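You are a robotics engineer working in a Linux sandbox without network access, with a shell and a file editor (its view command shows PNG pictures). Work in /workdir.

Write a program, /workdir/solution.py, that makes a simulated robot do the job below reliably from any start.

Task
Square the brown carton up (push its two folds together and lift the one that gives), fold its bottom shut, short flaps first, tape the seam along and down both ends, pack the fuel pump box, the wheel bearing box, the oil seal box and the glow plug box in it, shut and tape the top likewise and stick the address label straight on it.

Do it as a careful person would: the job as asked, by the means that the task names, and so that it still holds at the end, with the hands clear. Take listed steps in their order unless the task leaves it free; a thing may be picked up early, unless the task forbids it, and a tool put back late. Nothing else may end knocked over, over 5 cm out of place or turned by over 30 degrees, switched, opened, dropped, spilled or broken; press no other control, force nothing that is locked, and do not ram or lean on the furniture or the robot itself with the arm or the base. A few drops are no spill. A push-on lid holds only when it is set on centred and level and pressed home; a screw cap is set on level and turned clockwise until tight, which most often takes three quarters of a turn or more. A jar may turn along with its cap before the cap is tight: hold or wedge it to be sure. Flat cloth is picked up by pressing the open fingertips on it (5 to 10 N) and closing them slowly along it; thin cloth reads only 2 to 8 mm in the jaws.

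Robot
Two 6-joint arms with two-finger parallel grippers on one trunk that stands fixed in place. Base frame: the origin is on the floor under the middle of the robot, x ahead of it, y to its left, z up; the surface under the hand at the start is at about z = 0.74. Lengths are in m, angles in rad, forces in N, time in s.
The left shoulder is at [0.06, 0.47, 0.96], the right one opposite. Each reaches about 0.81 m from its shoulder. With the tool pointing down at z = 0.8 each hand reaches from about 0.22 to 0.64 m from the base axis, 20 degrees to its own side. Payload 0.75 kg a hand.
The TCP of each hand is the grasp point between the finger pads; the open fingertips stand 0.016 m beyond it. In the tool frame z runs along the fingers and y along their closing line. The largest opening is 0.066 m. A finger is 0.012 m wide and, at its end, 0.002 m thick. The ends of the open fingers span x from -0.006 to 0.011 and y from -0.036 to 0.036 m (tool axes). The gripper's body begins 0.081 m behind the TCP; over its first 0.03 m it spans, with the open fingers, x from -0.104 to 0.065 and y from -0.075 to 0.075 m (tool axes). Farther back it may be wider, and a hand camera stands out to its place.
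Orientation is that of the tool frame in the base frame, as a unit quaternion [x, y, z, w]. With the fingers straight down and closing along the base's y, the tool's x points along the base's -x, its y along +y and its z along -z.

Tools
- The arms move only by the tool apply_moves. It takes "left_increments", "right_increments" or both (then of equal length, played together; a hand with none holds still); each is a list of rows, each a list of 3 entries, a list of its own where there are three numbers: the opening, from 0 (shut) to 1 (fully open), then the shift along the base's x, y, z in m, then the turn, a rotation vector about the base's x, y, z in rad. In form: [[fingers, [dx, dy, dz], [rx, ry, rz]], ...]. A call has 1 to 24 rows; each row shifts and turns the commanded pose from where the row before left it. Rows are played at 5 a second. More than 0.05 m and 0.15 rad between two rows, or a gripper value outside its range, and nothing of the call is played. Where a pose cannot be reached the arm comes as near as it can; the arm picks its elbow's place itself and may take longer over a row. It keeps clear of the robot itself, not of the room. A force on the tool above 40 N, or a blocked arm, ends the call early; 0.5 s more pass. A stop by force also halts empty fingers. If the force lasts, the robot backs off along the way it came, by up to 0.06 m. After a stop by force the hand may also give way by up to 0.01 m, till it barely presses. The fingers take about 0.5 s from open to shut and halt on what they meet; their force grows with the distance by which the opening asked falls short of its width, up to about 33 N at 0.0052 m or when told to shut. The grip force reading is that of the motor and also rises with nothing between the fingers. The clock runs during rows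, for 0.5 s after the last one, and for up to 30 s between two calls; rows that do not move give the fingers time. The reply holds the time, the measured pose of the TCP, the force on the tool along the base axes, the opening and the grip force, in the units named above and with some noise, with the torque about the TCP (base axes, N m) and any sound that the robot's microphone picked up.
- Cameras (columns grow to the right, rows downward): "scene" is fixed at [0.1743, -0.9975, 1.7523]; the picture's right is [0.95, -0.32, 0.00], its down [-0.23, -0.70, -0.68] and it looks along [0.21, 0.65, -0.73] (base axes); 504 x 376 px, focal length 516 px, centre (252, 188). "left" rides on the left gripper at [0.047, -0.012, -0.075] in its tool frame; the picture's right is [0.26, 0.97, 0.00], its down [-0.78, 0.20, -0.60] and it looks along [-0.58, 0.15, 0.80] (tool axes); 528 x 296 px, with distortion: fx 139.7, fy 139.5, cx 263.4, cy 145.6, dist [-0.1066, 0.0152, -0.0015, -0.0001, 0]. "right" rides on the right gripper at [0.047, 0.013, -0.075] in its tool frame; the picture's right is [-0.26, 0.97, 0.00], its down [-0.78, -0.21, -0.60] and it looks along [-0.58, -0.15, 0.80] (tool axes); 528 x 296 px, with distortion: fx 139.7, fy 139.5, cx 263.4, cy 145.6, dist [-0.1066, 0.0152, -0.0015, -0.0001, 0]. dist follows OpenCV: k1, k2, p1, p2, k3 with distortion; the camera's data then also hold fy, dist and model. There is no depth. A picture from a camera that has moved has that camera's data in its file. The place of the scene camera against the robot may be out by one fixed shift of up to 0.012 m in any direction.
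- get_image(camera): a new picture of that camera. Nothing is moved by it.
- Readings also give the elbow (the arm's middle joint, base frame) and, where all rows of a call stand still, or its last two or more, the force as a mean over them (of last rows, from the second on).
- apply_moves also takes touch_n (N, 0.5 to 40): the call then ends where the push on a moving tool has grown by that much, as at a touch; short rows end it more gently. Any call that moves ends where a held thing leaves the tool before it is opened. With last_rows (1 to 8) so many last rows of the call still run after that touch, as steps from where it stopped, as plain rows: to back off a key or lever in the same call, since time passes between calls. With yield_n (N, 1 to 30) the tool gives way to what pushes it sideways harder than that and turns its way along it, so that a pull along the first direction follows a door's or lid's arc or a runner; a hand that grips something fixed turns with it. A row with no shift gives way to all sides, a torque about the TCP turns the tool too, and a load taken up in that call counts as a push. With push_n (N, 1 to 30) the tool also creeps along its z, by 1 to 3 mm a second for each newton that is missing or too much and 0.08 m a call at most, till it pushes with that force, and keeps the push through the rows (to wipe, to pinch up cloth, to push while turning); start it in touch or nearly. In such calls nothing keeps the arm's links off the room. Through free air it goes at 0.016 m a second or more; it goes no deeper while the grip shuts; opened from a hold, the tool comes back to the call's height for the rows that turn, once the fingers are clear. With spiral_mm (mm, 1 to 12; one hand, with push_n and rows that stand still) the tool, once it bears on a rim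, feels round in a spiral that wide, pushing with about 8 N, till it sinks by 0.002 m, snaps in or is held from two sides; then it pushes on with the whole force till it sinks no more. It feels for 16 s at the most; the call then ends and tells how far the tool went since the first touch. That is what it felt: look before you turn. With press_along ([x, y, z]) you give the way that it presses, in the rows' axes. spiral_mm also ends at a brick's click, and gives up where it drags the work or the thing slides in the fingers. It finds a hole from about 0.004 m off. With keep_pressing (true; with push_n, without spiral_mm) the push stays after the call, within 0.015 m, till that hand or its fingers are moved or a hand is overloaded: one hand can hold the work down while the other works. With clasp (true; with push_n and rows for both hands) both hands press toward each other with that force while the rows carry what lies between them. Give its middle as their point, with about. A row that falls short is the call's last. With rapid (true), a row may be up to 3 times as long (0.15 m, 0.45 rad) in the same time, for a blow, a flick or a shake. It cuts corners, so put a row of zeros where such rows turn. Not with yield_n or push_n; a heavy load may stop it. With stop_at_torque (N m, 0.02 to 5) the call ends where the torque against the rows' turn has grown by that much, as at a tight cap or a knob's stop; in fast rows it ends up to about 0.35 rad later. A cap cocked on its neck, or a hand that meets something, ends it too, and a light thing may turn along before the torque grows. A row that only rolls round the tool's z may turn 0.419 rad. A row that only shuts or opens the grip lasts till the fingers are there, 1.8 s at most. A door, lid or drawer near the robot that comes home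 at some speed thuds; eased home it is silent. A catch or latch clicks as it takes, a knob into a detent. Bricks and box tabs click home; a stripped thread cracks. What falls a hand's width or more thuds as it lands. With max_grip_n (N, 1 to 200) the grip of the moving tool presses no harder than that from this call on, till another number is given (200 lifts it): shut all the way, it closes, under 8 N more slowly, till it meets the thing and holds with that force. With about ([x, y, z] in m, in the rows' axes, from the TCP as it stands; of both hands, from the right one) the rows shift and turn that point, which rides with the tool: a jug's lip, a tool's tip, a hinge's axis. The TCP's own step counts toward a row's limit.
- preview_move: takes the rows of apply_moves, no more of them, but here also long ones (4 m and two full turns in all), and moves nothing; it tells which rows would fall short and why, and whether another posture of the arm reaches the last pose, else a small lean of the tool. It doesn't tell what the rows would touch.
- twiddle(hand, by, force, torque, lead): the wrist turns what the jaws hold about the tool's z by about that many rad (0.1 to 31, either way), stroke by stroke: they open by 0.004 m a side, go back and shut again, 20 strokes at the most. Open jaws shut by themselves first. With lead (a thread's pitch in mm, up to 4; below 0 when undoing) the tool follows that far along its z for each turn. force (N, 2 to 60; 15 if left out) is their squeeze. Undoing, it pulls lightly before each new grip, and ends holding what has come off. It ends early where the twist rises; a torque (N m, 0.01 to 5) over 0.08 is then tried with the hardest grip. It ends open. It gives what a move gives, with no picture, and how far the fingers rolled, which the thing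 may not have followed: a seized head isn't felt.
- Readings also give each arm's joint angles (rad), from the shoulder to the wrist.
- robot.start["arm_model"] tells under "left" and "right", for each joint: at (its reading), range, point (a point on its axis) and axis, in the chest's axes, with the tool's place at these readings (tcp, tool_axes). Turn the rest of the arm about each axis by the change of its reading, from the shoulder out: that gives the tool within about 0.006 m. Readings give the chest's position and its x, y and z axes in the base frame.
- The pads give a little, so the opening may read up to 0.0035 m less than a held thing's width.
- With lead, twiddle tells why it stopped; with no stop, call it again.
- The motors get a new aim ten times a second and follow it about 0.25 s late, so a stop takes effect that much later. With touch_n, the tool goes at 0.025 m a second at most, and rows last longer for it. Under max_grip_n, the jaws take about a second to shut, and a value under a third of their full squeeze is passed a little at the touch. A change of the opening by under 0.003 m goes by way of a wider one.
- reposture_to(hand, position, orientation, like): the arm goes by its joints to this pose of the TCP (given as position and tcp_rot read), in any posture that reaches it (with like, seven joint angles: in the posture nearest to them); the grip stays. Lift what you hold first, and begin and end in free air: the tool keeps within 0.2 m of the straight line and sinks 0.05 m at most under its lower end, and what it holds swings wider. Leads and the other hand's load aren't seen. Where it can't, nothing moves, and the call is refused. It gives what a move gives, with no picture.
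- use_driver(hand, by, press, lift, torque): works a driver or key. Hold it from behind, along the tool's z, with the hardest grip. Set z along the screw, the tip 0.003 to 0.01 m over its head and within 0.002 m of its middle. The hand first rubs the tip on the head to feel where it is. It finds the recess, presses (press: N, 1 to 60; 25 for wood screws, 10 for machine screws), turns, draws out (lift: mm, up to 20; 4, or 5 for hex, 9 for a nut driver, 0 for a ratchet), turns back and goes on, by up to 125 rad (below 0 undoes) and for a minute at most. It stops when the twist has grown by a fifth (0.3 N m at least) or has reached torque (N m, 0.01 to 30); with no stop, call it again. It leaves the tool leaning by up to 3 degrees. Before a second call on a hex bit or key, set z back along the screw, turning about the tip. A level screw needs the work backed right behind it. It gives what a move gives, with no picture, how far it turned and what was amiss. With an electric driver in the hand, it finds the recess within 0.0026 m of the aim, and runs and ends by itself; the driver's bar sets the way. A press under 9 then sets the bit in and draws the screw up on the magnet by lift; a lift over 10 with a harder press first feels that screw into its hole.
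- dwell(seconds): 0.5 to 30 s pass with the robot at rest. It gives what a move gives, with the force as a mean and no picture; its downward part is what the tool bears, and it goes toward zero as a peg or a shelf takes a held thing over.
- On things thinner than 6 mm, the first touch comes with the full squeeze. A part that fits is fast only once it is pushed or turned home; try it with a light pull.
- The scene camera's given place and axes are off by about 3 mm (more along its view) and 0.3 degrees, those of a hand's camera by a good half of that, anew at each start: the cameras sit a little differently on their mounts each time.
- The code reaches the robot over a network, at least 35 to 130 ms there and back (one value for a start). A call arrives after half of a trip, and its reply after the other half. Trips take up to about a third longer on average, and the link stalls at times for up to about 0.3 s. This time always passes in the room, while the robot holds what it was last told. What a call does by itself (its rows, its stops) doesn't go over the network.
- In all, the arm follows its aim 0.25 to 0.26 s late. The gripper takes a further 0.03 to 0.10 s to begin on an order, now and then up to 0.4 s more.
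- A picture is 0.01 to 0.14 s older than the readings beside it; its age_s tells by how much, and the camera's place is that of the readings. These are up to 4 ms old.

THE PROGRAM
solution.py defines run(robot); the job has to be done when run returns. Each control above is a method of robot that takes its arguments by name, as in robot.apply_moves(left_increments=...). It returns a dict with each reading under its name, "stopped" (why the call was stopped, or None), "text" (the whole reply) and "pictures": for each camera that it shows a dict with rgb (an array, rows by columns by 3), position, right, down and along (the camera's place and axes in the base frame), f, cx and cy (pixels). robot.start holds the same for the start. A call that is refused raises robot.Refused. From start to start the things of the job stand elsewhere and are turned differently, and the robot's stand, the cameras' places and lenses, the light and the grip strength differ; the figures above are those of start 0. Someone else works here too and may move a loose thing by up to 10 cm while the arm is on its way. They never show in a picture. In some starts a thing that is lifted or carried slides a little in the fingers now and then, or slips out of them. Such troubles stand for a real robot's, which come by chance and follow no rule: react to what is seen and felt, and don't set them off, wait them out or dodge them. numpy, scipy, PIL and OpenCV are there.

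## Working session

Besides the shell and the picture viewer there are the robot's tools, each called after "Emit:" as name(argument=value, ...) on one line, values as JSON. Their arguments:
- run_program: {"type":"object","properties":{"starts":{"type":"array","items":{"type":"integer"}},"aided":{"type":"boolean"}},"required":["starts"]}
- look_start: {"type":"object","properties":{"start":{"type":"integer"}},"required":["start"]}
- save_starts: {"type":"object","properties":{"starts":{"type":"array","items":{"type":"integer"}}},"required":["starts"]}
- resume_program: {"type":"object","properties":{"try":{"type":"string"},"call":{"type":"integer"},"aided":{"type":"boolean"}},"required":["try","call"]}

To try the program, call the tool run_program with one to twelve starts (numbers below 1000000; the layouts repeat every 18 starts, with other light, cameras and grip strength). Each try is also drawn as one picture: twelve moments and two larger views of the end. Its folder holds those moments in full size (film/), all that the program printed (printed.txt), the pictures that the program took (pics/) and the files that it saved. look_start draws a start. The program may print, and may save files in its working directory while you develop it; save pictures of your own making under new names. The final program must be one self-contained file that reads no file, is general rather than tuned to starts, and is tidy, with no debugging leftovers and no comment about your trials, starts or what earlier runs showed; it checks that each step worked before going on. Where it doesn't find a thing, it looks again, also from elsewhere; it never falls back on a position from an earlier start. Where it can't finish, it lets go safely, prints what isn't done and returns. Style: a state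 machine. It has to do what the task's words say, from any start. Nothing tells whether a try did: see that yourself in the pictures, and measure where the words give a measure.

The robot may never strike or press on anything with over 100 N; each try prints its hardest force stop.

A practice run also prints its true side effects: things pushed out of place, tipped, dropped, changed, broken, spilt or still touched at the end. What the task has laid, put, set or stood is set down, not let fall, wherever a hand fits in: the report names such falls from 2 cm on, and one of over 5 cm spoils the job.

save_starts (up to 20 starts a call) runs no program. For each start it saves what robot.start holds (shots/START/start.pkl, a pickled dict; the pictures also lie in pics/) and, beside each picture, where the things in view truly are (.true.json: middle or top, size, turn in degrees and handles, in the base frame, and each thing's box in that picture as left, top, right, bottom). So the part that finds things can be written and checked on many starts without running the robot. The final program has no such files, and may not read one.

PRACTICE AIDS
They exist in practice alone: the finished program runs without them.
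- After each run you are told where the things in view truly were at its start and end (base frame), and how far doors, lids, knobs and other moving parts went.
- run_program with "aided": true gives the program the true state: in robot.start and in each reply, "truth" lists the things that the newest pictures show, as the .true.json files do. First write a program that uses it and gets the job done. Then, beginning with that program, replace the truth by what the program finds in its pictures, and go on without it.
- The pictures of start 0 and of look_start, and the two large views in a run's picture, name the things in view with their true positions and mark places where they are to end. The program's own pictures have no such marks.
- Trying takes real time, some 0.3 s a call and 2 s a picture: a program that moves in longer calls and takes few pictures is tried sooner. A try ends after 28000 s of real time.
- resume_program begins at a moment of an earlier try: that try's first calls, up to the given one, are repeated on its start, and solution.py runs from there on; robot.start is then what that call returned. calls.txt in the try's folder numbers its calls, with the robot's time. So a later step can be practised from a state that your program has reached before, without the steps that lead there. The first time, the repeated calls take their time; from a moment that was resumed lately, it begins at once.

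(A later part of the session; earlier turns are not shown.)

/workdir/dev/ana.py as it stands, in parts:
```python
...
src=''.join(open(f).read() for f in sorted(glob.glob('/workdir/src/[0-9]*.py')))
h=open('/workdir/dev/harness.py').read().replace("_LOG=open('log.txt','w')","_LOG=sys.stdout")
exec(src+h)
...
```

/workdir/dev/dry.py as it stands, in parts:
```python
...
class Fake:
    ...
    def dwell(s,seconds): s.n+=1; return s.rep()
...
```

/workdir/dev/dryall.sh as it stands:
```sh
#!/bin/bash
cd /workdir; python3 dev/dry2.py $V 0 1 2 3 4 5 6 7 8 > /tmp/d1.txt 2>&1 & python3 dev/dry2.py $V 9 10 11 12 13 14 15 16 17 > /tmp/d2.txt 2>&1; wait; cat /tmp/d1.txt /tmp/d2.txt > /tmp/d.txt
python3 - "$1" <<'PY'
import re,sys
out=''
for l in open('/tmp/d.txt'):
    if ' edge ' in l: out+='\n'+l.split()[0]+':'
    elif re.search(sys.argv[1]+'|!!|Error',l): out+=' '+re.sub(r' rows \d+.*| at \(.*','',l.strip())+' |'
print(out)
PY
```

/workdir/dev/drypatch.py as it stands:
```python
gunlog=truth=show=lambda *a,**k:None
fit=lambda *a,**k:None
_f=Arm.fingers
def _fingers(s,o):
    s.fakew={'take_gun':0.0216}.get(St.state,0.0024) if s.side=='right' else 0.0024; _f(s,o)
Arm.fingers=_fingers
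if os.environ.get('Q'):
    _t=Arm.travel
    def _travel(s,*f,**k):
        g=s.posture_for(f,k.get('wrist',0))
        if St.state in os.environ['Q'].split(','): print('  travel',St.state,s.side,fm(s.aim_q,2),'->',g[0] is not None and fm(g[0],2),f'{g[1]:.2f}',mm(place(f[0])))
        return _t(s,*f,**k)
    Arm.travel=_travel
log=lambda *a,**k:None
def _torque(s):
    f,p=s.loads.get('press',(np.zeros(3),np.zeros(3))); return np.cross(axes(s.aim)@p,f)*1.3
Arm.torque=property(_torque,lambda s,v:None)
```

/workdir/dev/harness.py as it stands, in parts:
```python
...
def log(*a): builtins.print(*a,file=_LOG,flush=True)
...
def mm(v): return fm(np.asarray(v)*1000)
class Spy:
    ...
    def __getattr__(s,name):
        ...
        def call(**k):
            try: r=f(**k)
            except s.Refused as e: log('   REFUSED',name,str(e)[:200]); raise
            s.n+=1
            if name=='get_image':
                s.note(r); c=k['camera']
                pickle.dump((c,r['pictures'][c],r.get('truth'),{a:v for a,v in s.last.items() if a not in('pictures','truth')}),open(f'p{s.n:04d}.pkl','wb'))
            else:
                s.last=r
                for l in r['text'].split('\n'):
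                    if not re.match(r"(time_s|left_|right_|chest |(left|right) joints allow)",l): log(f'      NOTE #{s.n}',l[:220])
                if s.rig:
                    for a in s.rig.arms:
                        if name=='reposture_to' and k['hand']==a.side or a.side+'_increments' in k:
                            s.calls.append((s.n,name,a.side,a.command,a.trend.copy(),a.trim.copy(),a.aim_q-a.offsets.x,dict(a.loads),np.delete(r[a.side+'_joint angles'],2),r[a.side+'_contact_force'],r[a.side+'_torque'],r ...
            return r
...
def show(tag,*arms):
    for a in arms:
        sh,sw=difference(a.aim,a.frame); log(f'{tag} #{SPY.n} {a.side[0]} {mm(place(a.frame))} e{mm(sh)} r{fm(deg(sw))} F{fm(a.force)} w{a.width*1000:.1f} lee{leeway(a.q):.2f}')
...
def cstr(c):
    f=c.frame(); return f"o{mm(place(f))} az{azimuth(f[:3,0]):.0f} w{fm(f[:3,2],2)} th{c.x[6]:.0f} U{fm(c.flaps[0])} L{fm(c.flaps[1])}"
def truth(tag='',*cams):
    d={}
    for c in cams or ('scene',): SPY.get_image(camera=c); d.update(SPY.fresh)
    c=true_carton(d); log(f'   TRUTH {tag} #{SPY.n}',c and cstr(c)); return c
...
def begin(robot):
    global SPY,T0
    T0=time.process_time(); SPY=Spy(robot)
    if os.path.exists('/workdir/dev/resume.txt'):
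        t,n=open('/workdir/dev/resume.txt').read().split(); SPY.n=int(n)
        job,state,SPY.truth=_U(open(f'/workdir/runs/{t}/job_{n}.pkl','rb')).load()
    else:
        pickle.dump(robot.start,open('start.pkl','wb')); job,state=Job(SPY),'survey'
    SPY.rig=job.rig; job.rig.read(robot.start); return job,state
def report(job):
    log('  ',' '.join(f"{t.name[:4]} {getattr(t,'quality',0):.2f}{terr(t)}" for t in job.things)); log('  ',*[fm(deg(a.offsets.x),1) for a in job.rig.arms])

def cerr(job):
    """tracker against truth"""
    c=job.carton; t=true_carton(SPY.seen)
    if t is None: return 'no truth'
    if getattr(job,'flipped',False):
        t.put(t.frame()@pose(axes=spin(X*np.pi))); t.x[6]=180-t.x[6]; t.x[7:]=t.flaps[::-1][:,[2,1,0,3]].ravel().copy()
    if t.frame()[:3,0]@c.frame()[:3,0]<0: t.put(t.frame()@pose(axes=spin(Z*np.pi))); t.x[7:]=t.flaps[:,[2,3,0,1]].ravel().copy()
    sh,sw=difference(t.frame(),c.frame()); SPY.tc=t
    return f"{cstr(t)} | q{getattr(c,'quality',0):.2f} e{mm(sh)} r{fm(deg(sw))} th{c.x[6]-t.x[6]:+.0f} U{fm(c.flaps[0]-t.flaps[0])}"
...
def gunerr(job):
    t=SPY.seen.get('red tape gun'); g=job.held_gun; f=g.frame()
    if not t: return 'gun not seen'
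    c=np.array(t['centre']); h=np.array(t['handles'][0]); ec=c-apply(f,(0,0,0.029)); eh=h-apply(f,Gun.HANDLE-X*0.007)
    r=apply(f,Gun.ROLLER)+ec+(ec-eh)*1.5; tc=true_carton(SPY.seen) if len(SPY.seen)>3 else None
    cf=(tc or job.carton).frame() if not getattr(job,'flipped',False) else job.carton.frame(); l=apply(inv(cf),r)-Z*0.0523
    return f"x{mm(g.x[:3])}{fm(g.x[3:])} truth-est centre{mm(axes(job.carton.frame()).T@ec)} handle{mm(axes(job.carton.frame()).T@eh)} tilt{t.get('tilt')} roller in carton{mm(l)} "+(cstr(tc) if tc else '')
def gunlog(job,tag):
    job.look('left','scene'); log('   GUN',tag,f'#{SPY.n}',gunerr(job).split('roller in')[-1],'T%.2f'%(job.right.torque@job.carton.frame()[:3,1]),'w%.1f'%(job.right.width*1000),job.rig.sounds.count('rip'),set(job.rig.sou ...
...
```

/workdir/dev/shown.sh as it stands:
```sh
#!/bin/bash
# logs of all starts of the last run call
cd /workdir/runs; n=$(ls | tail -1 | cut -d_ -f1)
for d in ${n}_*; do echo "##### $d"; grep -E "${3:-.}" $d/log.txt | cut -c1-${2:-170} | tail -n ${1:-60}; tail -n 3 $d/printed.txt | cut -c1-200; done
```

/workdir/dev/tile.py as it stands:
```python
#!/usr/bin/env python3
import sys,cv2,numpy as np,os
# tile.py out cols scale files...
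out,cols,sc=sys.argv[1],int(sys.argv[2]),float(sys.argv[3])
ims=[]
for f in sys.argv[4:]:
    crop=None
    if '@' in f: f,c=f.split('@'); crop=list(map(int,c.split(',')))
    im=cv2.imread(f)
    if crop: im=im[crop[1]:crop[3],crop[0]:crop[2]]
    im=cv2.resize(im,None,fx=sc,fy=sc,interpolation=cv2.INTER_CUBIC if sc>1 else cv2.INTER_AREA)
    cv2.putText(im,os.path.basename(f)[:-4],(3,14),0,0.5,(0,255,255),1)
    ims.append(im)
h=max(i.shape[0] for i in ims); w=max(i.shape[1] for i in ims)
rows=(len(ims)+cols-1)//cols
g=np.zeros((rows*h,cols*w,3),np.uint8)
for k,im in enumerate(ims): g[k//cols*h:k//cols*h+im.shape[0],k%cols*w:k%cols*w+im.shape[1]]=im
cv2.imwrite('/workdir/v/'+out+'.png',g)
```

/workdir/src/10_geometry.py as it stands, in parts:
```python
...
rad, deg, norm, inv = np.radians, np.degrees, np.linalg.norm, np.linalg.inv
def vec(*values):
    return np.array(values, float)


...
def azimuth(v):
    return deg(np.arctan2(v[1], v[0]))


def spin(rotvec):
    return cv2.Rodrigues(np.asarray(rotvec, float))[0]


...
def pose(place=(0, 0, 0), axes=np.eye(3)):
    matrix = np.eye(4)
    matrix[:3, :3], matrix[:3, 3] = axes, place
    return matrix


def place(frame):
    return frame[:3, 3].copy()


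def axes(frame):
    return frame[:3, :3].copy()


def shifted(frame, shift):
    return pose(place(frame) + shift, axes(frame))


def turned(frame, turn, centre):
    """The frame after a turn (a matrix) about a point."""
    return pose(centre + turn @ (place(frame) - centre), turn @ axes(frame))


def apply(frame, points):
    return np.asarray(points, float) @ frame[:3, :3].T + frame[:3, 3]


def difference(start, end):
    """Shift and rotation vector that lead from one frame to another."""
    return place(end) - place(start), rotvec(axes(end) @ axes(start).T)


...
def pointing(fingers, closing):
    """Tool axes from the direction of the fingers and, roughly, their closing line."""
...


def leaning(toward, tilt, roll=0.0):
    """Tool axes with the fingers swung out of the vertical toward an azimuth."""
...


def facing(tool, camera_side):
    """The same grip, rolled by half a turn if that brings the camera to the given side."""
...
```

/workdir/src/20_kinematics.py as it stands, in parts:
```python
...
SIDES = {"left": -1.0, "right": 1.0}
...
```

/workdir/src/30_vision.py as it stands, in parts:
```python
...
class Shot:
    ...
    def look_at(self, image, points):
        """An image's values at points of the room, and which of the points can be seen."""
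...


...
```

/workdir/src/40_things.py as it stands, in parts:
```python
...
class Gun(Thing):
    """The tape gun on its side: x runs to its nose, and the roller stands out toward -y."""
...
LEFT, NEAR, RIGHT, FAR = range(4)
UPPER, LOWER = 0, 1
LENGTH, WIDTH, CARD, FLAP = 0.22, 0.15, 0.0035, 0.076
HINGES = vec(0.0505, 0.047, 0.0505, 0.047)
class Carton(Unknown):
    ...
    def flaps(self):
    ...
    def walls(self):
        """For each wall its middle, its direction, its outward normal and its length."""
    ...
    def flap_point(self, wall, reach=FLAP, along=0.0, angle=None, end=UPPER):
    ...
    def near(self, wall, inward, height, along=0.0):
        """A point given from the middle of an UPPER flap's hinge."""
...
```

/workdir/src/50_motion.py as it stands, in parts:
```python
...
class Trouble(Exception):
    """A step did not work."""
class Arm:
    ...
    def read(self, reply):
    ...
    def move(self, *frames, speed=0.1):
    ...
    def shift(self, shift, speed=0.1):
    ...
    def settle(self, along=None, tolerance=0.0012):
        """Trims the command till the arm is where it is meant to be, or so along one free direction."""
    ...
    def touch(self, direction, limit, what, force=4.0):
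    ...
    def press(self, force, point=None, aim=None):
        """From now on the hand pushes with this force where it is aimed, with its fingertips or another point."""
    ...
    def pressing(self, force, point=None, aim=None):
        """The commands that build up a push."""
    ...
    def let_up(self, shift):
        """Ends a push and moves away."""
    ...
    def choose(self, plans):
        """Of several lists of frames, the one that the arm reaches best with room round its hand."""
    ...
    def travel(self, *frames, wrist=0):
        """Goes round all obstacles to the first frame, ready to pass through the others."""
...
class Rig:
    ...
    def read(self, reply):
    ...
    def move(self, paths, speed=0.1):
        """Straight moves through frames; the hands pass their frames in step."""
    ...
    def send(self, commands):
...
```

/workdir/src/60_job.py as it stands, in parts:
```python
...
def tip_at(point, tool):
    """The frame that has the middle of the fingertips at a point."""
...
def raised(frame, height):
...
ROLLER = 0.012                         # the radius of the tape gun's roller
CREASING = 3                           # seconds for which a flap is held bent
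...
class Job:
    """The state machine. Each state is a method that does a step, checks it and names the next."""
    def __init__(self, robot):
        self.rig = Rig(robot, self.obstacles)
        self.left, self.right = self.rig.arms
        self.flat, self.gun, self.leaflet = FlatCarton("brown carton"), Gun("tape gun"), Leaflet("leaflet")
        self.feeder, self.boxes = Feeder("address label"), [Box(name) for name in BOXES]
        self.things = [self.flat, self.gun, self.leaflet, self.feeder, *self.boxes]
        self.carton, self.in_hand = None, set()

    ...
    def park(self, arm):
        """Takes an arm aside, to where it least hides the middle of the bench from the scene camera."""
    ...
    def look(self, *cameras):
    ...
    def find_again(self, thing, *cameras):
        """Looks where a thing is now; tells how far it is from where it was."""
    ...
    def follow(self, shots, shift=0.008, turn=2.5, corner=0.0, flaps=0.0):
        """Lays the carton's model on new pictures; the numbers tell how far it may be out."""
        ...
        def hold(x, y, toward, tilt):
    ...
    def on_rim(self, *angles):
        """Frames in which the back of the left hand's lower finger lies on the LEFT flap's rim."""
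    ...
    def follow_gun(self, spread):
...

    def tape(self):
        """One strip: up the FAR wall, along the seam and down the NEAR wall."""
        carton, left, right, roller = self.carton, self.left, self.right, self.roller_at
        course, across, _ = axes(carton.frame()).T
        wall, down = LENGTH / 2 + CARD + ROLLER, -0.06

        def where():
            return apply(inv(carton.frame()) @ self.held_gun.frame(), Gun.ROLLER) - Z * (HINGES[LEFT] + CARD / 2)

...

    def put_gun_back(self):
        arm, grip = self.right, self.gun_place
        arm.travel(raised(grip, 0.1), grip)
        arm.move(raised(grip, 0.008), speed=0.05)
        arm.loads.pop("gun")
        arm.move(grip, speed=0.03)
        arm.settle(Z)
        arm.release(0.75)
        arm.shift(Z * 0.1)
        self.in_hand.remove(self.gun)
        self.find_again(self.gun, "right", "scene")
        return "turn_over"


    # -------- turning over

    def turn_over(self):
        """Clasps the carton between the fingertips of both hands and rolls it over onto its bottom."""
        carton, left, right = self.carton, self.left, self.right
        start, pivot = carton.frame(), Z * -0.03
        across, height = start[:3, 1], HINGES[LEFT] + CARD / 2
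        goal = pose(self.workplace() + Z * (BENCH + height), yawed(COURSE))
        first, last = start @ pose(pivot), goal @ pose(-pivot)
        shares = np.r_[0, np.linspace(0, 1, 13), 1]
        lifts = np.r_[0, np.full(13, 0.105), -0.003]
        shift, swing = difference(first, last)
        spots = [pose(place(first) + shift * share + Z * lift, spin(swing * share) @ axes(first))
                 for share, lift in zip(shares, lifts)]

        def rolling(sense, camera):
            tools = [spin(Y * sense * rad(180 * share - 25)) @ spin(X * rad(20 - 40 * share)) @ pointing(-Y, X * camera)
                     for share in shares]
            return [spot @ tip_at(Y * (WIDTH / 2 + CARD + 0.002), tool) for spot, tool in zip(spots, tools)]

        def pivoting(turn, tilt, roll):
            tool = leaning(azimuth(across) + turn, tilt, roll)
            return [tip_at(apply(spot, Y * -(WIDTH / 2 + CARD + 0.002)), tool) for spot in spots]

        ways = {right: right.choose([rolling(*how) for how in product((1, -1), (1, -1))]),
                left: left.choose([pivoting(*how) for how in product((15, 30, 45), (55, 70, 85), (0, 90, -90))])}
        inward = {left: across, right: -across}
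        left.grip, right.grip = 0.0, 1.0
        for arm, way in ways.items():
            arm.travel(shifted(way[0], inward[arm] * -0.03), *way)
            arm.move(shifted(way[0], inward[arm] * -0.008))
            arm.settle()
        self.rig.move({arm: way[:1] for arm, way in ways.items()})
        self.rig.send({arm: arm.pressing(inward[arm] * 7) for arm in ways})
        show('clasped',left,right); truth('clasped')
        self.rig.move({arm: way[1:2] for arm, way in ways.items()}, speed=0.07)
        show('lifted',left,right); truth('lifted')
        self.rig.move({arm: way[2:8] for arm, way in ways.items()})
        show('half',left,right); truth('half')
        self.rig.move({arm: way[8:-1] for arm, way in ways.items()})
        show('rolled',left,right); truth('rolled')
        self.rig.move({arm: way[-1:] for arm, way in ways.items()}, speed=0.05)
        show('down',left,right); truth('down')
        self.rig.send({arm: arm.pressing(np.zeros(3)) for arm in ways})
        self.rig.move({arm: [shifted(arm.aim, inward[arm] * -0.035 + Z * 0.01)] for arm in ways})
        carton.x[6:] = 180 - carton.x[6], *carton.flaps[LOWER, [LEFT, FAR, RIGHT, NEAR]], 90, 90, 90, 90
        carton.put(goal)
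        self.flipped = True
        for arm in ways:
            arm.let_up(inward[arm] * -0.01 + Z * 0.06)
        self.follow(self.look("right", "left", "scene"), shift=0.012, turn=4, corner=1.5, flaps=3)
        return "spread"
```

Emit:
resume_program(try="068_start4", call=206, aided=true)

```text
start 4: the program ran to its end; ended at 456 s after 133 calls; force stops 0; side effects: none; picture: runs/074_start4/film.png
truly, at the start (base frame, m): brown carton middle [0.475, -0.177, 0.742], turned -90.0 degrees; fuel pump box middle [0.499, 0.108, 0.76], turned -65.0 degrees; brown carton inside top [0.43, -0.177, 0.818], turned -90.0 degrees; wheel bearing box middle [0.361, -0.005, 0.752], turned 19.0 degrees; oil seal box middle [0.504, -0.023, 0.756], turned 6.0 degrees; glow plug box middle [0.37, 0.138, 0.754], turned -94.0 degrees; address label middle [0.61, 0.083, 0.815], turned -90.0 degrees; brown carton left bottom flap middle [0.39, -0.142, 0.748], turned to 0.0 degrees (shut 90.0, open 0.0); brown carton front bottom flap middle [0.386, -0.177, 0.742], turned to 0.0 degrees (shut 90.0, open 0.0); brown carton back bottom flap middle [0.386, -0.327, 0.751], turned to 0.0 degrees (shut 90.0, open 0.0); brown carton left wall middle [0.475, -0.142, 0.748], turned to 2.0 degrees (shut 90.0, open 0.0); brown carton back wall middle [0.475, -0.327, 0.751], turned to 178.0 degrees (shut 90.0, open 0.0); brown carton left top flap middle [0.56, -0.142, 0.748], turned to 0.0 degrees (shut 90.0, open 0.0); brown carton front top flap middle [0.564, -0.177, 0.742], turned to 0.0 degrees (shut 90.0, open 0.0); brown carton back top flap middle [0.564, -0.327, 0.751], turned to 0.0 degrees (shut 90.0, open 0.0)
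truly, at the end (base frame, m): brown carton middle [0.436, -0.147, 0.792], turned -28.0 degrees; fuel pump box middle [0.499, 0.108, 0.76], turned -65.0 degrees; wheel bearing box middle [0.361, -0.005, 0.752], turned 19.0 degrees; oil seal box middle [0.504, -0.023, 0.756], turned 6.0 degrees; glow plug box middle [0.37, 0.138, 0.754], turned -94.0 degrees; address label middle [0.61, 0.083, 0.815], turned -90.0 degrees; brown carton front top flap middle [0.436, -0.147, 0.881], turned to 0.1 degrees (shut 90.0, open 0.0); brown carton back top flap middle [0.37, -0.285, 0.882], turned to 0.7 degrees (shut 90.0, open 0.0); brown carton back wall middle [0.37, -0.286, 0.793], turned to 92.6 degrees (shut 90.0, open 0.0); brown carton left top flap middle [0.304, -0.164, 0.877], turned to -0.1 degrees (shut 90.0, open 0.0); brown carton right top flap middle [0.502, -0.269, 0.877], turned to 0.4 degrees (shut 90.0, open 0.0); brown carton back bottom flap middle [0.388, -0.252, 0.742], turned to 89.9 degrees (shut 90.0, open 0.0); brown carton left wall middle [0.304, -0.164, 0.793], turned to 87.4 degrees (shut 90.0, open 0.0); label feeder middle [0.636, 0.083, 0.777], turned -90.0 degrees; red tape gun middle [0.52, -0.596, 0.769], turned 10.0 degrees; leaflet middle [0.849, -0.252, 0.873], turned -90.0 degrees
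truly, parts that move: brown carton left bottom flap turns from 90 (shut) to 0 (open) degrees: 0 at the start, 0 to 90 on the way, 89.7 at the end; brown carton front bottom flap turns from 90 (shut) to 0 (open) degrees: 0 at the start, 0 to 90.1 on the way, 90 at the end; brown carton back bottom flap turns from 90 (shut) to 0 (open) degrees: 0 at the start, 0 to 90.3 on the way, 89.9 at the end; brown carton left wall turns from 90 (shut) to 0 (open) degrees: 2 at the start, 2 to 87.4 on the way, 87.4 at the end; brown carton back wall turns from 90 (shut) to 0 (open) degrees: 178 at the start, 92.6 to 178 on the way, 92.6 at the end; brown carton left top flap turns from 90 (shut) to 0 (open) degrees: 0 at the start, -0.2 to 0 on the way, -0.1 at the end; brown carton front top flap turns from 90 (shut) to 0 (open) degrees: 0 at the start, -3.1 to 0.5 on the way, 0.1 at the end; brown carton back top flap turns from 90 (shut) to 0 (open) degrees: 0 at the start, 0 to 4.3 on the way, 0.7 at the end
```

```bash
cd /workdir; dev/shown.sh 90 150 | grep -v "   up \|heard: rip$" | sed 's/o(41.*L([-0-9,]*) T/T/' | tail -48; d=runs/$(ls runs | tail -1); python3 dev/tile.py a 3 0.9 $(ls $d/pics/*.png | tail -9)
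```

```text
   GUN quarter #243  carton(-42,-5,11) T-0.04 w21.6 4 {'rip'}
      NOTE #244 heard: rip, rip
   GUN half #246  carton(14,-2,11) T0.17 w21.6 6 {'rip'}
      NOTE #260 heard: rip, rip, rip, rip
   GUN end #262  carton(110,-1,13) T0.11 w22.4 10 {'rip'}
   arc 0.20 (114,3,2) [ 1.3 -2.2 -2.1]
   arc 0.23 (117,4,3) [ 0.7 -2.2 -1.2]
   arc -0.20 (124,6,-2) [ 1.  -1.4 -4.5]
   arc -0.23 (125,8,-3) [ 1.5 -2.5 -5. ]
   arc -0.30 (128,8,-4) [ 0.7 -2.7 -4.8]
   arc -0.23 (132,8,-4) [ 0.9 -3.  -5.2]
   arc -0.27 (134,9,-3) [ 0.3 -2.7 -4.9]
   arc -0.23 (137,10,-3) [ 0.8 -2.1 -4.8]
   arc -0.22 (139,9,-3) [ 1.1 -2.8 -4.5]
   arc -0.20 (143,9,-3) [ 0.8 -2.3 -4.3]
   arc -0.28 (146,8,-2) [ 1.5 -2.  -4.6]
   arc -0.22 (149,9,-4) [ 1.7 -2.1 -4.2]
   GUN near wall #277  carton(124,5,-16) T-0.70 w21.8 10 {'rip'}
   bear -0.6418482254986017 (122,4,-12)
   bear -0.7925012319824716 (119,3,-9)
   bear -0.7978079149750574 (119,2,-9)
   bear -0.9261063437260401 (116,1,-8)
   GUN down #283  carton(121,5,-76) T-0.89 w22.4 12 {'rip'}
   GUN cut #286  carton(129,8,-64) T-0.61 w22.8 12 {'rip'}
   free -0.1926672522258349 (138,3,-63) [ 0.5 -2.9 -5.4]
      NOTE #289 heard: snap
   GUN off #291  carton(159,16,50) T-0.24 w22.8 12 {'snap', 'rip'}
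=== put_gun_back at call 296 t=394 cpu=3
  again #309 tape gun moved 6 q0.65 at(516,-595)11 err(-4,1,1)
=== turn_over at call 309 t=416 cpu=4
clasped #321 l (453,-126,852) e(8,-0,10) r(-1,-1,1) F(2,6,1) w0.0 lee0.18
clasped #321 r (375,-303,841) e(2,-2,-0) r(0,0,-0) F(-4,-5,2) w65.6 lee0.68
   TRUTH clasped #322 o(415,-215,867) az154 w(-0.00,-0.00,1.00) th87 U(90,90,90,90) L(0,0,1,-0)
lifted #323 l (448,-125,952) e(3,1,5) r(-0,-0,1) F(3,6,-3) w0.0 lee0.37
lifted #323 r (375,-303,946) e(2,-1,-0) r(-0,0,-0) F(-3,-6,-2) w65.8 lee0.68
   TRUTH lifted #324 o(413,-212,970) az155 w(0.01,0.04,1.00) th87 U(90,90,90,90) L(0,0,1,-0)
half #325 l (448,-131,944) e(2,1,4) r(-0,-0,0) F(1,8,-1) w0.0 lee0.34
half #325 r (368,-306,935) e(3,-2,1) r(0,0,-0) F(-3,-6,2) w65.8 lee0.50
   TRUTH half #326 o(393,-209,931) az-6 w(-0.85,0.41,-0.33) th87 U(90,90,90,90) L(0,0,1,-0)
rolled #327 l (452,-135,938) e(5,2,5) r(-0,-0,1) F(0,8,0) w0.0 lee0.31
rolled #327 r (360,-305,932) e(-2,1,-0) r(0,0,1) F(-1,-4,-2) w65.8 lee0.57
   TRUTH rolled #328 o(395,-206,905) az-29 w(-0.22,0.36,-0.91) th87 U(90,90,90,90) L(0,0,1,-0)
down #329 l (456,-136,837) e(9,2,12) r(-1,-1,1) F(3,8,2) w0.0 lee0.11
down #329 r (361,-304,826) e(-1,3,2) r(1,0,1) F(-6,-5,4) w66.0 lee0.47
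   TRUTH down #330 o(407,-214,803) az-30 w(0.08,0.13,-0.99) th87 U(90,90,90,90) L(0,0,1,-0)
  follow #339 o(403,-216,793) az152 w(0.00,0.00,1.00) th93 U(0,-0,1,0) L(90,90,90,90) | q0.55 e(-4,-0,-0) r(0,-0,-0) th+1 U(-1,3,-0,4)
=== spread at call 339 t=456 cpu=5
sounds {'snap', 'rip'}
```

View /workdir/v/a.png

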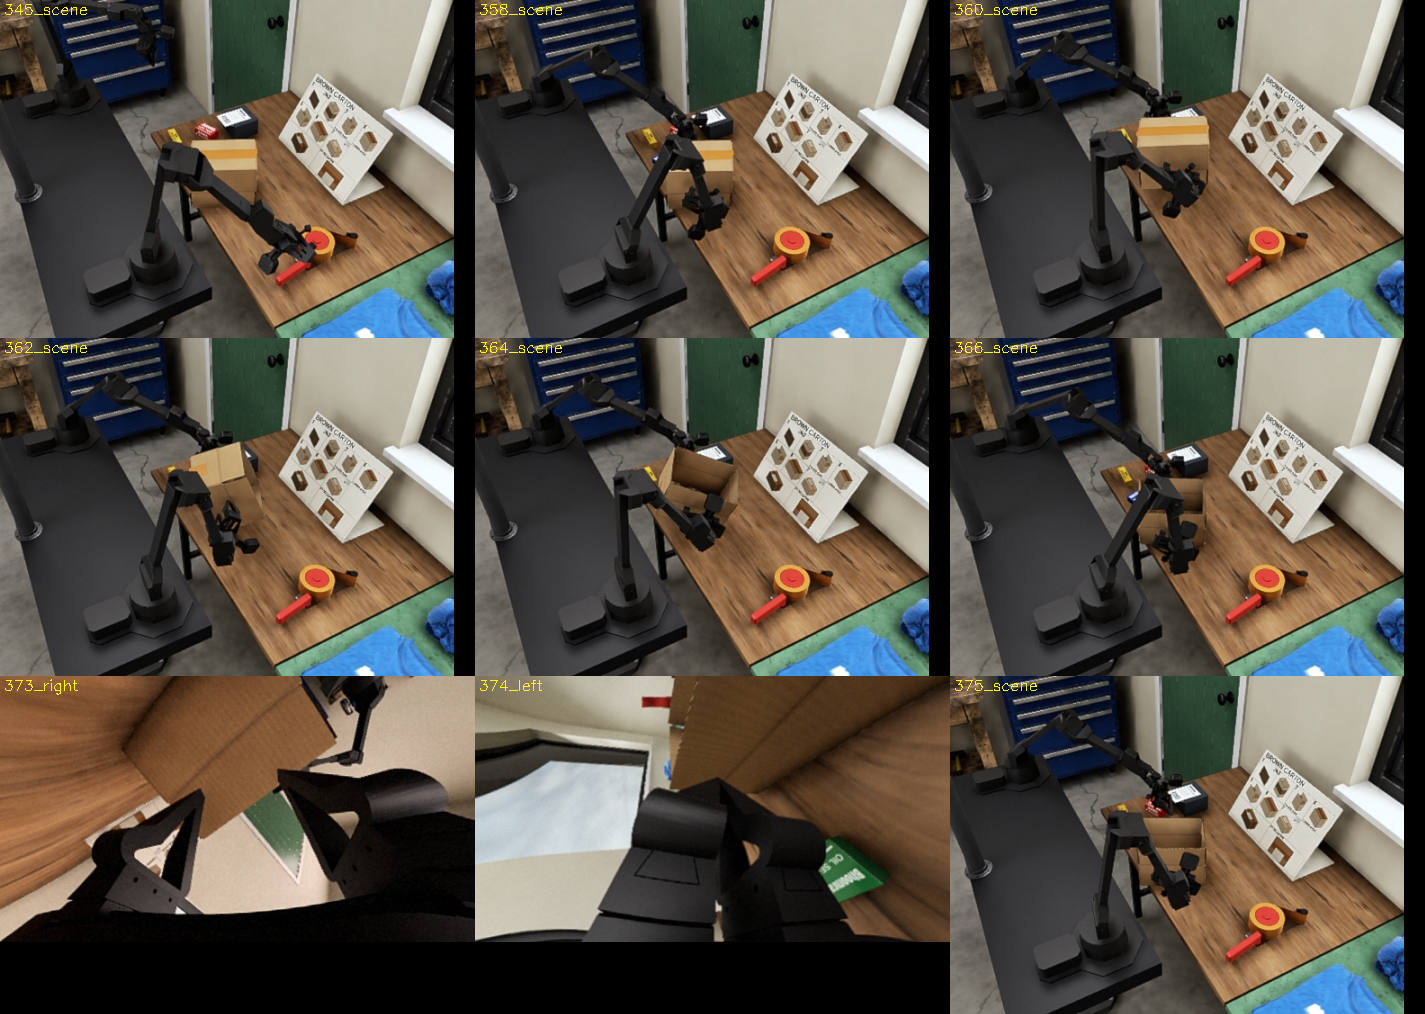

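```bash
cd /workdir; python3 - <<'EOF'
p='src/60_job.py'; s=open(p).read()
a=s.index('    def tape(self):'); b=s.index('    def put_gun_back')
s=s[:a]+'''    def brace(self):
        """The left hand presses the carton down from beside the seam."""
        left, (course, across, _) = self.left, axes(self.carton.frame()).T
        above = shifted(self.on_rim(88)[0], Z * 0.012 - across * 0.062 - course * 0.03)
        if "press" in left.loads:
            left.let_up(Z * 0.015)
        else:
            left.grip = 0.0
            left.travel(raised(above, 0.03), raised(above, -0.03))
        left.move(above)
        left.touch(-Z, 0.035, "the carton")
        left.press(-Z * 14)

    def tape(self):
        """One strip: up the FAR wall, along the seam and down the NEAR wall."""
        carton, left, right, roller = self.carton, self.left, self.right, self.roller_at
        course, across, _ = axes(carton.frame()).T
        wall, down, holding = LENGTH / 2 + CARD + ROLLER, -0.06, "press" in left.loads

        def along():
            return apply(inv(carton.frame()) @ self.held_gun.frame(), Gun.ROLLER)[0]

        def twist():
            return abs(right.torque @ across - free)

        def bear(direction):
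            """Leans on a wall till the twist in the wrist shows that the roller presses hard enough."""
            for _ in range(9):
                if twist() > 0.83:
                    return
                right.shift(direction * 0.004)
            raise Trouble("the roller does not bear on the carton's wall")

        if not holding:
            self.brace()
        right.travel(roller(-wall - 0.04, -0.04, -8), roller(-wall, ROLLER, -8), roller(0, ROLLER, 15),
                     roller(wall, ROLLER, 56), roller(wall, down, 56), roller(wall + 0.02, 0.06, 36))
        self.follow_gun(vec(0.002, 0.001, 0.002, 2, 4, 3))
        right.move(roller(-wall - 0.02, down, -8))
        right.settle()
        free, point = right.torque @ across, apply(self.held_gun.hold(), Gun.ROLLER)
        right.move(roller(-wall, down, -8), speed=0.04)
        right.press(course * 5.5, point)
        bear(course)
        gunlog(self,'on wall')
        right.shift(Z * (-down - 0.012), speed=0.04)
        over = along() + 2 * ROLLER
        for _ in range(30):
            right.shift(Z * 0.002 if twist() > 0.72 else course * 0.005)
            if along() > over:
                break
        right.press(-Z * 11, aim=roller(along() + 0.005, ROLLER, -8))
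        gunlog(self,'on top')
        right.move(roller(-0.04, ROLLER, 8), roller(0.015, ROLLER, 18), speed=0.05)
        gunlog(self,'half')
        if holding:
            self.brace()
        right.move(roller(wall - ROLLER - 0.008, ROLLER, 24), speed=0.05)
        gunlog(self,'end')
        right.press(-Z * 7)
        right.move(roller(wall, ROLLER, 34), roller(wall + 0.012, 0.004, 56), speed=0.06)
        gunlog(self,'past')
        right.press(-course * 5.5, aim=roller(wall, -0.01, 56))
        bear(-course)
        gunlog(self,'near wall')
        right.shift(Z * (down + 0.01), speed=0.04)
        gunlog(self,'down')
        right.move(shifted(turned(right.aim, spin(across * rad(-22)), apply(right.aim, point)), course * -0.006))
        gunlog(self,'cut')
        right.let_up(course * 0.03)
        right.move(roller(wall + 0.02, 0.06, 36), speed=0.06)
        left.let_up(Z * 0.03 - across * 0.03)
        self.park(left)
        return "put_gun_back"

'''+s[b:]
s=s.replace('''        self.find_again(self.gun, "right", "scene")
        return "turn_over"
''','''        self.find_again(self.gun, "right", "scene")
        return "check_tape"

    def check_tape(self):
        """Looks at both ends and the seam: tape is more colourful than the card beside it."""
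        carton, arm, shots = self.carton, self.right, []
        arm.grip = 1.0
        for wall, inward, toward in ((FAR, -0.075, 180), (NEAR, -0.045, 180)):
            toward += azimuth(carton.walls()[2][wall])
            arm.travel(*arm.choose([[pose(carton.near(wall, inward + back, 0.05), leaning(toward, tilt))]
                                    for back, tilt in product((0, 0.015), (0, -10))]))
            shots += self.look("right")
        self.follow(shots + self.look("scene"), shift=0.01, turn=3, corner=1.5, flaps=3)
        end, frame = LENGTH / 2 + CARD, carton.frame()
        run = np.arange(-end - 0.048, end + 0.048, 0.005)
        below = np.maximum(np.abs(run) - end, 0)
        outward = np.where(below[:, None] > 0, np.outer(np.sign(run), frame[:3, 0]), Z)
        taped = np.zeros(len(run), bool)
        for shot in shots:
            lines = apply(frame, [np.column_stack([run.clip(-end, end), run * 0 + y, HINGES[LEFT] + CARD / 2 - below])
                                  for y in (-0.012, 0.012, -0.04, 0.04)])
            colour, seen = shot.look_at(shot.hsv[..., 1].copy(), lines)
            seen &= ((place(shot.frame()) - lines) * outward).sum(2) > 0.02
            card = np.where(seen[2:], colour[2:], 1).min(0)
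            taped |= (seen[:2] & (colour[:2] > card + 0.12)).any(0)
        log('   tape', ''.join('#' if t else '.' for t in taped))
        parts = [taped[run < -end], taped[below == 0], taped[run > end]]
        if min(part.mean() for part in parts) < 0.8:
            return "take_gun"
        return "take_label" if self.upright else "turn_over"
''')
s=s.replace("self.carton, self.in_hand = None, set()","self.carton, self.upright, self.in_hand = None, False, set()")
s=s.replace("        self.flipped = True\n","        self.upright = True\n")
a=s.index("        def rolling(sense, camera):"); b=s.index("        self.rig.send({arm: arm.pressing(np.zeros(3))")
s=s[:a]+'''        def rolling(sense, camera):
            tools = [spin(Y * sense * rad(180 * share - 25)) @ spin(X * rad(20 - 40 * share)) @ pointing(-Y, X * camera)
                     for share in shares]
            return [spot @ tip_at(Y * (WIDTH / 2 + CARD), tool) for spot, tool in zip(spots, tools)]

        def pivoting(turn, tilt, roll):
            tool = leaning(azimuth(across) + turn, tilt, roll)
            return [tip_at(apply(spot, Y * -(WIDTH / 2 + CARD)), tool) for spot in spots]

        ways = {right: right.choose([rolling(*how) for how in product((1, -1), (1, -1))]),
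                left: left.choose([pivoting(*how) for how in product((15, 30, 45), (55, 70, 85), (0, 90, -90))])}
        inward = {left: across, right: -across}
        left.grip, right.grip = 0.0, 1.0
        for arm, way in ways.items():
            arm.travel(shifted(way[0], inward[arm] * -0.03), *way)
            arm.move(shifted(way[0], inward[arm] * -0.01))
            arm.settle()
        self.rig.move({arm: way[:1] for arm, way in ways.items()})
        self.rig.send({arm: arm.pressing(inward[arm] * 10) for arm in ways})
        show('clasped',left,right); truth('clasped')
        off = difference(left.aim, left.frame)[0] - difference(right.aim, right.frame)[0]
        off -= across * (off @ across)
        sense = np.sign(difference(*ways[right][1:3])[1] @ across)
        ways[left] = [shifted(frame, spin(across * sense * np.pi * share) @ off) for frame, share in zip(ways[left], shares)]
        for part, speed in ((slice(1, 2), 0.07), (slice(2, 8), 0.12), (slice(8, -1), 0.12), (slice(-1, None), 0.05)):
            self.rig.move({arm: way[part] for arm, way in ways.items()}, speed)
            for arm in ways:
                arm.settle(Z, 0.003)
            show('moved',left,right); truth('moved')
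'''+s[b:]
s+='''
    def spread(self):
        """Bends both long flaps outward at once, so that a hand fits in between them."""
        carton, left, right = self.carton, self.left, self.right
        course, across, _ = axes(carton.frame()).T

        def arc(wall, slant, side):
            out, frames = carton.walls()[2][wall], []
            for angle in np.linspace(carton.flaps[UPPER, wall], -36, 5):
                tool = facing(pointing(course * np.tan(rad(slant)) - Z, across), course * side)
                frames.append(tip_at(carton.flap_point(wall, FLAP, 0.02 * out @ -across, angle) - Z * 0.022, tool))
            return [raised(frames[0], 0.05), *frames]

        ways = {left: left.choose([arc(LEFT, slant, 1) for slant in (-30, -40, -50)]),
                right: right.choose([arc(RIGHT, slant, side) for slant in (25, 35) for side in (1, -1)])}
        for arm, way in ways.items():
            arm.grip = 0.45
            arm.travel(*way)
        self.follow(self.look("right", "left", "scene"), shift=0.004, turn=2, corner=1, flaps=2)
        for arm, way in ways.items():
            arm.move(raised(way[1], 0.03))
            arm.settle()
            arm.move(way[1], speed=0.05)
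        show('astride',left,right); truth('astride','left','right')
        ways = {arm: [shifted(frame, across * 0.012 * SIDES[arm.side]) for frame in way] for arm, way in ways.items()}
        self.rig.move({arm: way[1:] for arm, way in ways.items()}, speed=0.04)
        self.rig.send({arm: arm.pressing(across * 3 * SIDES[arm.side]) for arm in ways})
        self.rig.robot.dwell(seconds=CREASING)
        show('bent',left,right); truth('bent','left','right','scene')
        self.rig.send({arm: arm.pressing(np.zeros(3)) for arm in ways})
        self.rig.move({arm: [shifted(way[3], across * -0.012 * SIDES[arm.side])] for arm, way in ways.items()}, speed=0.05)
        for arm in ways:
            arm.let_up(Z * 0.06)
        carton.flaps[UPPER, [LEFT, RIGHT]] = -18
        self.follow(self.look("right", "left", "scene"), shift=0.01, turn=5, corner=1, flaps=vec(6, 1, 6, 1))
        return "pack"
'''
s=s.replace("0.02 * out @ -across, angle)","-0.02 * out @ across, angle)")
open(p,'w').write(s)
p='dev/harness.py'; s=open(p).read()
s=s.replace("getattr(job,'flipped',False)","getattr(job,'upright',False)").replace('joints allow)"','joints allow|heard: (rip, )*rip$)"')
s=s.replace("    SPY.rig=job.rig; job.rig.read(robot.start); return job,state","    SPY.rig=job.rig; job.rig.read(robot.start)\n    for k,v in Job(SPY).__dict__.items(): job.__dict__.setdefault(k,v)\n    return job,state")
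s=s.replace("""+(cstr(tc) if tc else '')""","""+(f'o{mm(place(tc.frame()))}' if tc else '')""")
open(p,'w').write(s)
EOF
cat >> dev/drypatch.py <<'EOF'
_ct=Job.check_tape
def _check(s):
    try: _ct(s)
    except Trouble: raise
    return 'take_label' if s.upright else 'turn_over'
Job.check_tape=_check
EOF
V=-v dev/dryall.sh "spread|check"
```

```text
0: check_tape: lee 1.00 0.53 arms 277 stand 85 tape 63 rep 0 | spread: lee 0.28 0.53 arms 80 stand 85 addr 100 rep 0 |
1: check_tape: lee 1.00 0.41 arms 358 stand 85 tape 65 rep 0 | spread: lee 0.30 0.47 arms 62 stand 80 addr 78 rep 0 |
2: check_tape: lee 1.00 0.47 arms 273 stand 85 tape 64 rep 0 | spread: lee 0.26 0.55 arms 80 stand 85 oil  111 rep 0 |
3: check_tape: lee 1.00 0.35 arms 272 stand 85 tape 66 rep 0 | spread: lee 0.20 0.53 arms 62 stand 85 oil  83 rep 0 |
4: check_tape: lee 1.00 0.49 arms 292 stand 85 tape 64 rep 0 | spread: lee 0.24 0.53 arms 80 stand 85 oil  89 rep 0 |
5: check_tape: lee 1.00 0.54 arms 277 stand 85 tape 63 rep 0 | spread: lee 0.29 0.46 arms 62 stand 75 addr 96 rep 0 |
6: check_tape: lee 1.00 0.29 arms 272 stand 85 tape 92 rep 1 | spread: lee 0.23 0.52 arms 62 stand 85 oil  77 rep 0 |
7: check_tape: lee 1.00 0.24 arms 272 stand 85 tape 77 rep 0 | spread: lee 0.30 0.47 arms 62 stand 80 oil  91 rep 0 |
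8: check_tape: lee 1.00 0.28 arms 272 stand 85 tape 66 rep 0 | spread: lee 0.30 0.47 arms 62 stand 80 addr 112 rep 0 |
9: check_tape: lee 1.00 0.65 arms 433 stand 85 tape 61 rep 0 | spread: lee 0.34 0.42 arms 62 stand 66 leaf 98 rep 0 |
10: check_tape: lee 1.00 0.20 arms 287 stand 85 tape 77 rep 0 | spread: lee 0.15 0.47 arms 62 stand 75 tape 115 rep 0 |
11: check_tape: lee 1.00 0.37 arms 272 stand 85 tape 65 rep 0 | spread: lee 0.30 0.47 arms 62 stand 80 addr 78 rep 0 |
12: check_tape: lee 1.00 0.36 arms 267 stand 85 tape 68 rep 0 | spread: lee 0.33 0.33 arms 47 stand 38 oil  119 rep 0 |
13: check_tape: lee 1.00 0.35 arms 272 stand 85 tape 69 rep 0 | spread: lee 0.25 0.51 arms 62 stand 85 oil  87 rep 0 |
14: check_tape: lee 1.00 0.28 arms 272 stand 85 tape 68 rep 0 | spread: lee 0.30 0.47 arms 62 stand 80 addr 73 rep 0 |
15: check_tape: lee 1.00 0.34 arms 272 stand 85 tape 68 rep 0 | spread: lee 0.30 0.47 arms 62 stand 80 oil  82 rep 0 |
16: check_tape: lee 1.00 0.37 arms 433 stand 85 tape 67 rep 0 | spread: lee 0.25 0.51 arms 62 stand 85 oil  88 rep 0 |
17: check_tape: lee 1.00 0.27 arms 272 stand 85 tape 75 rep 0 | spread: lee 0.30 0.47 arms 62 stand 80 addr 75 rep 0 |
```

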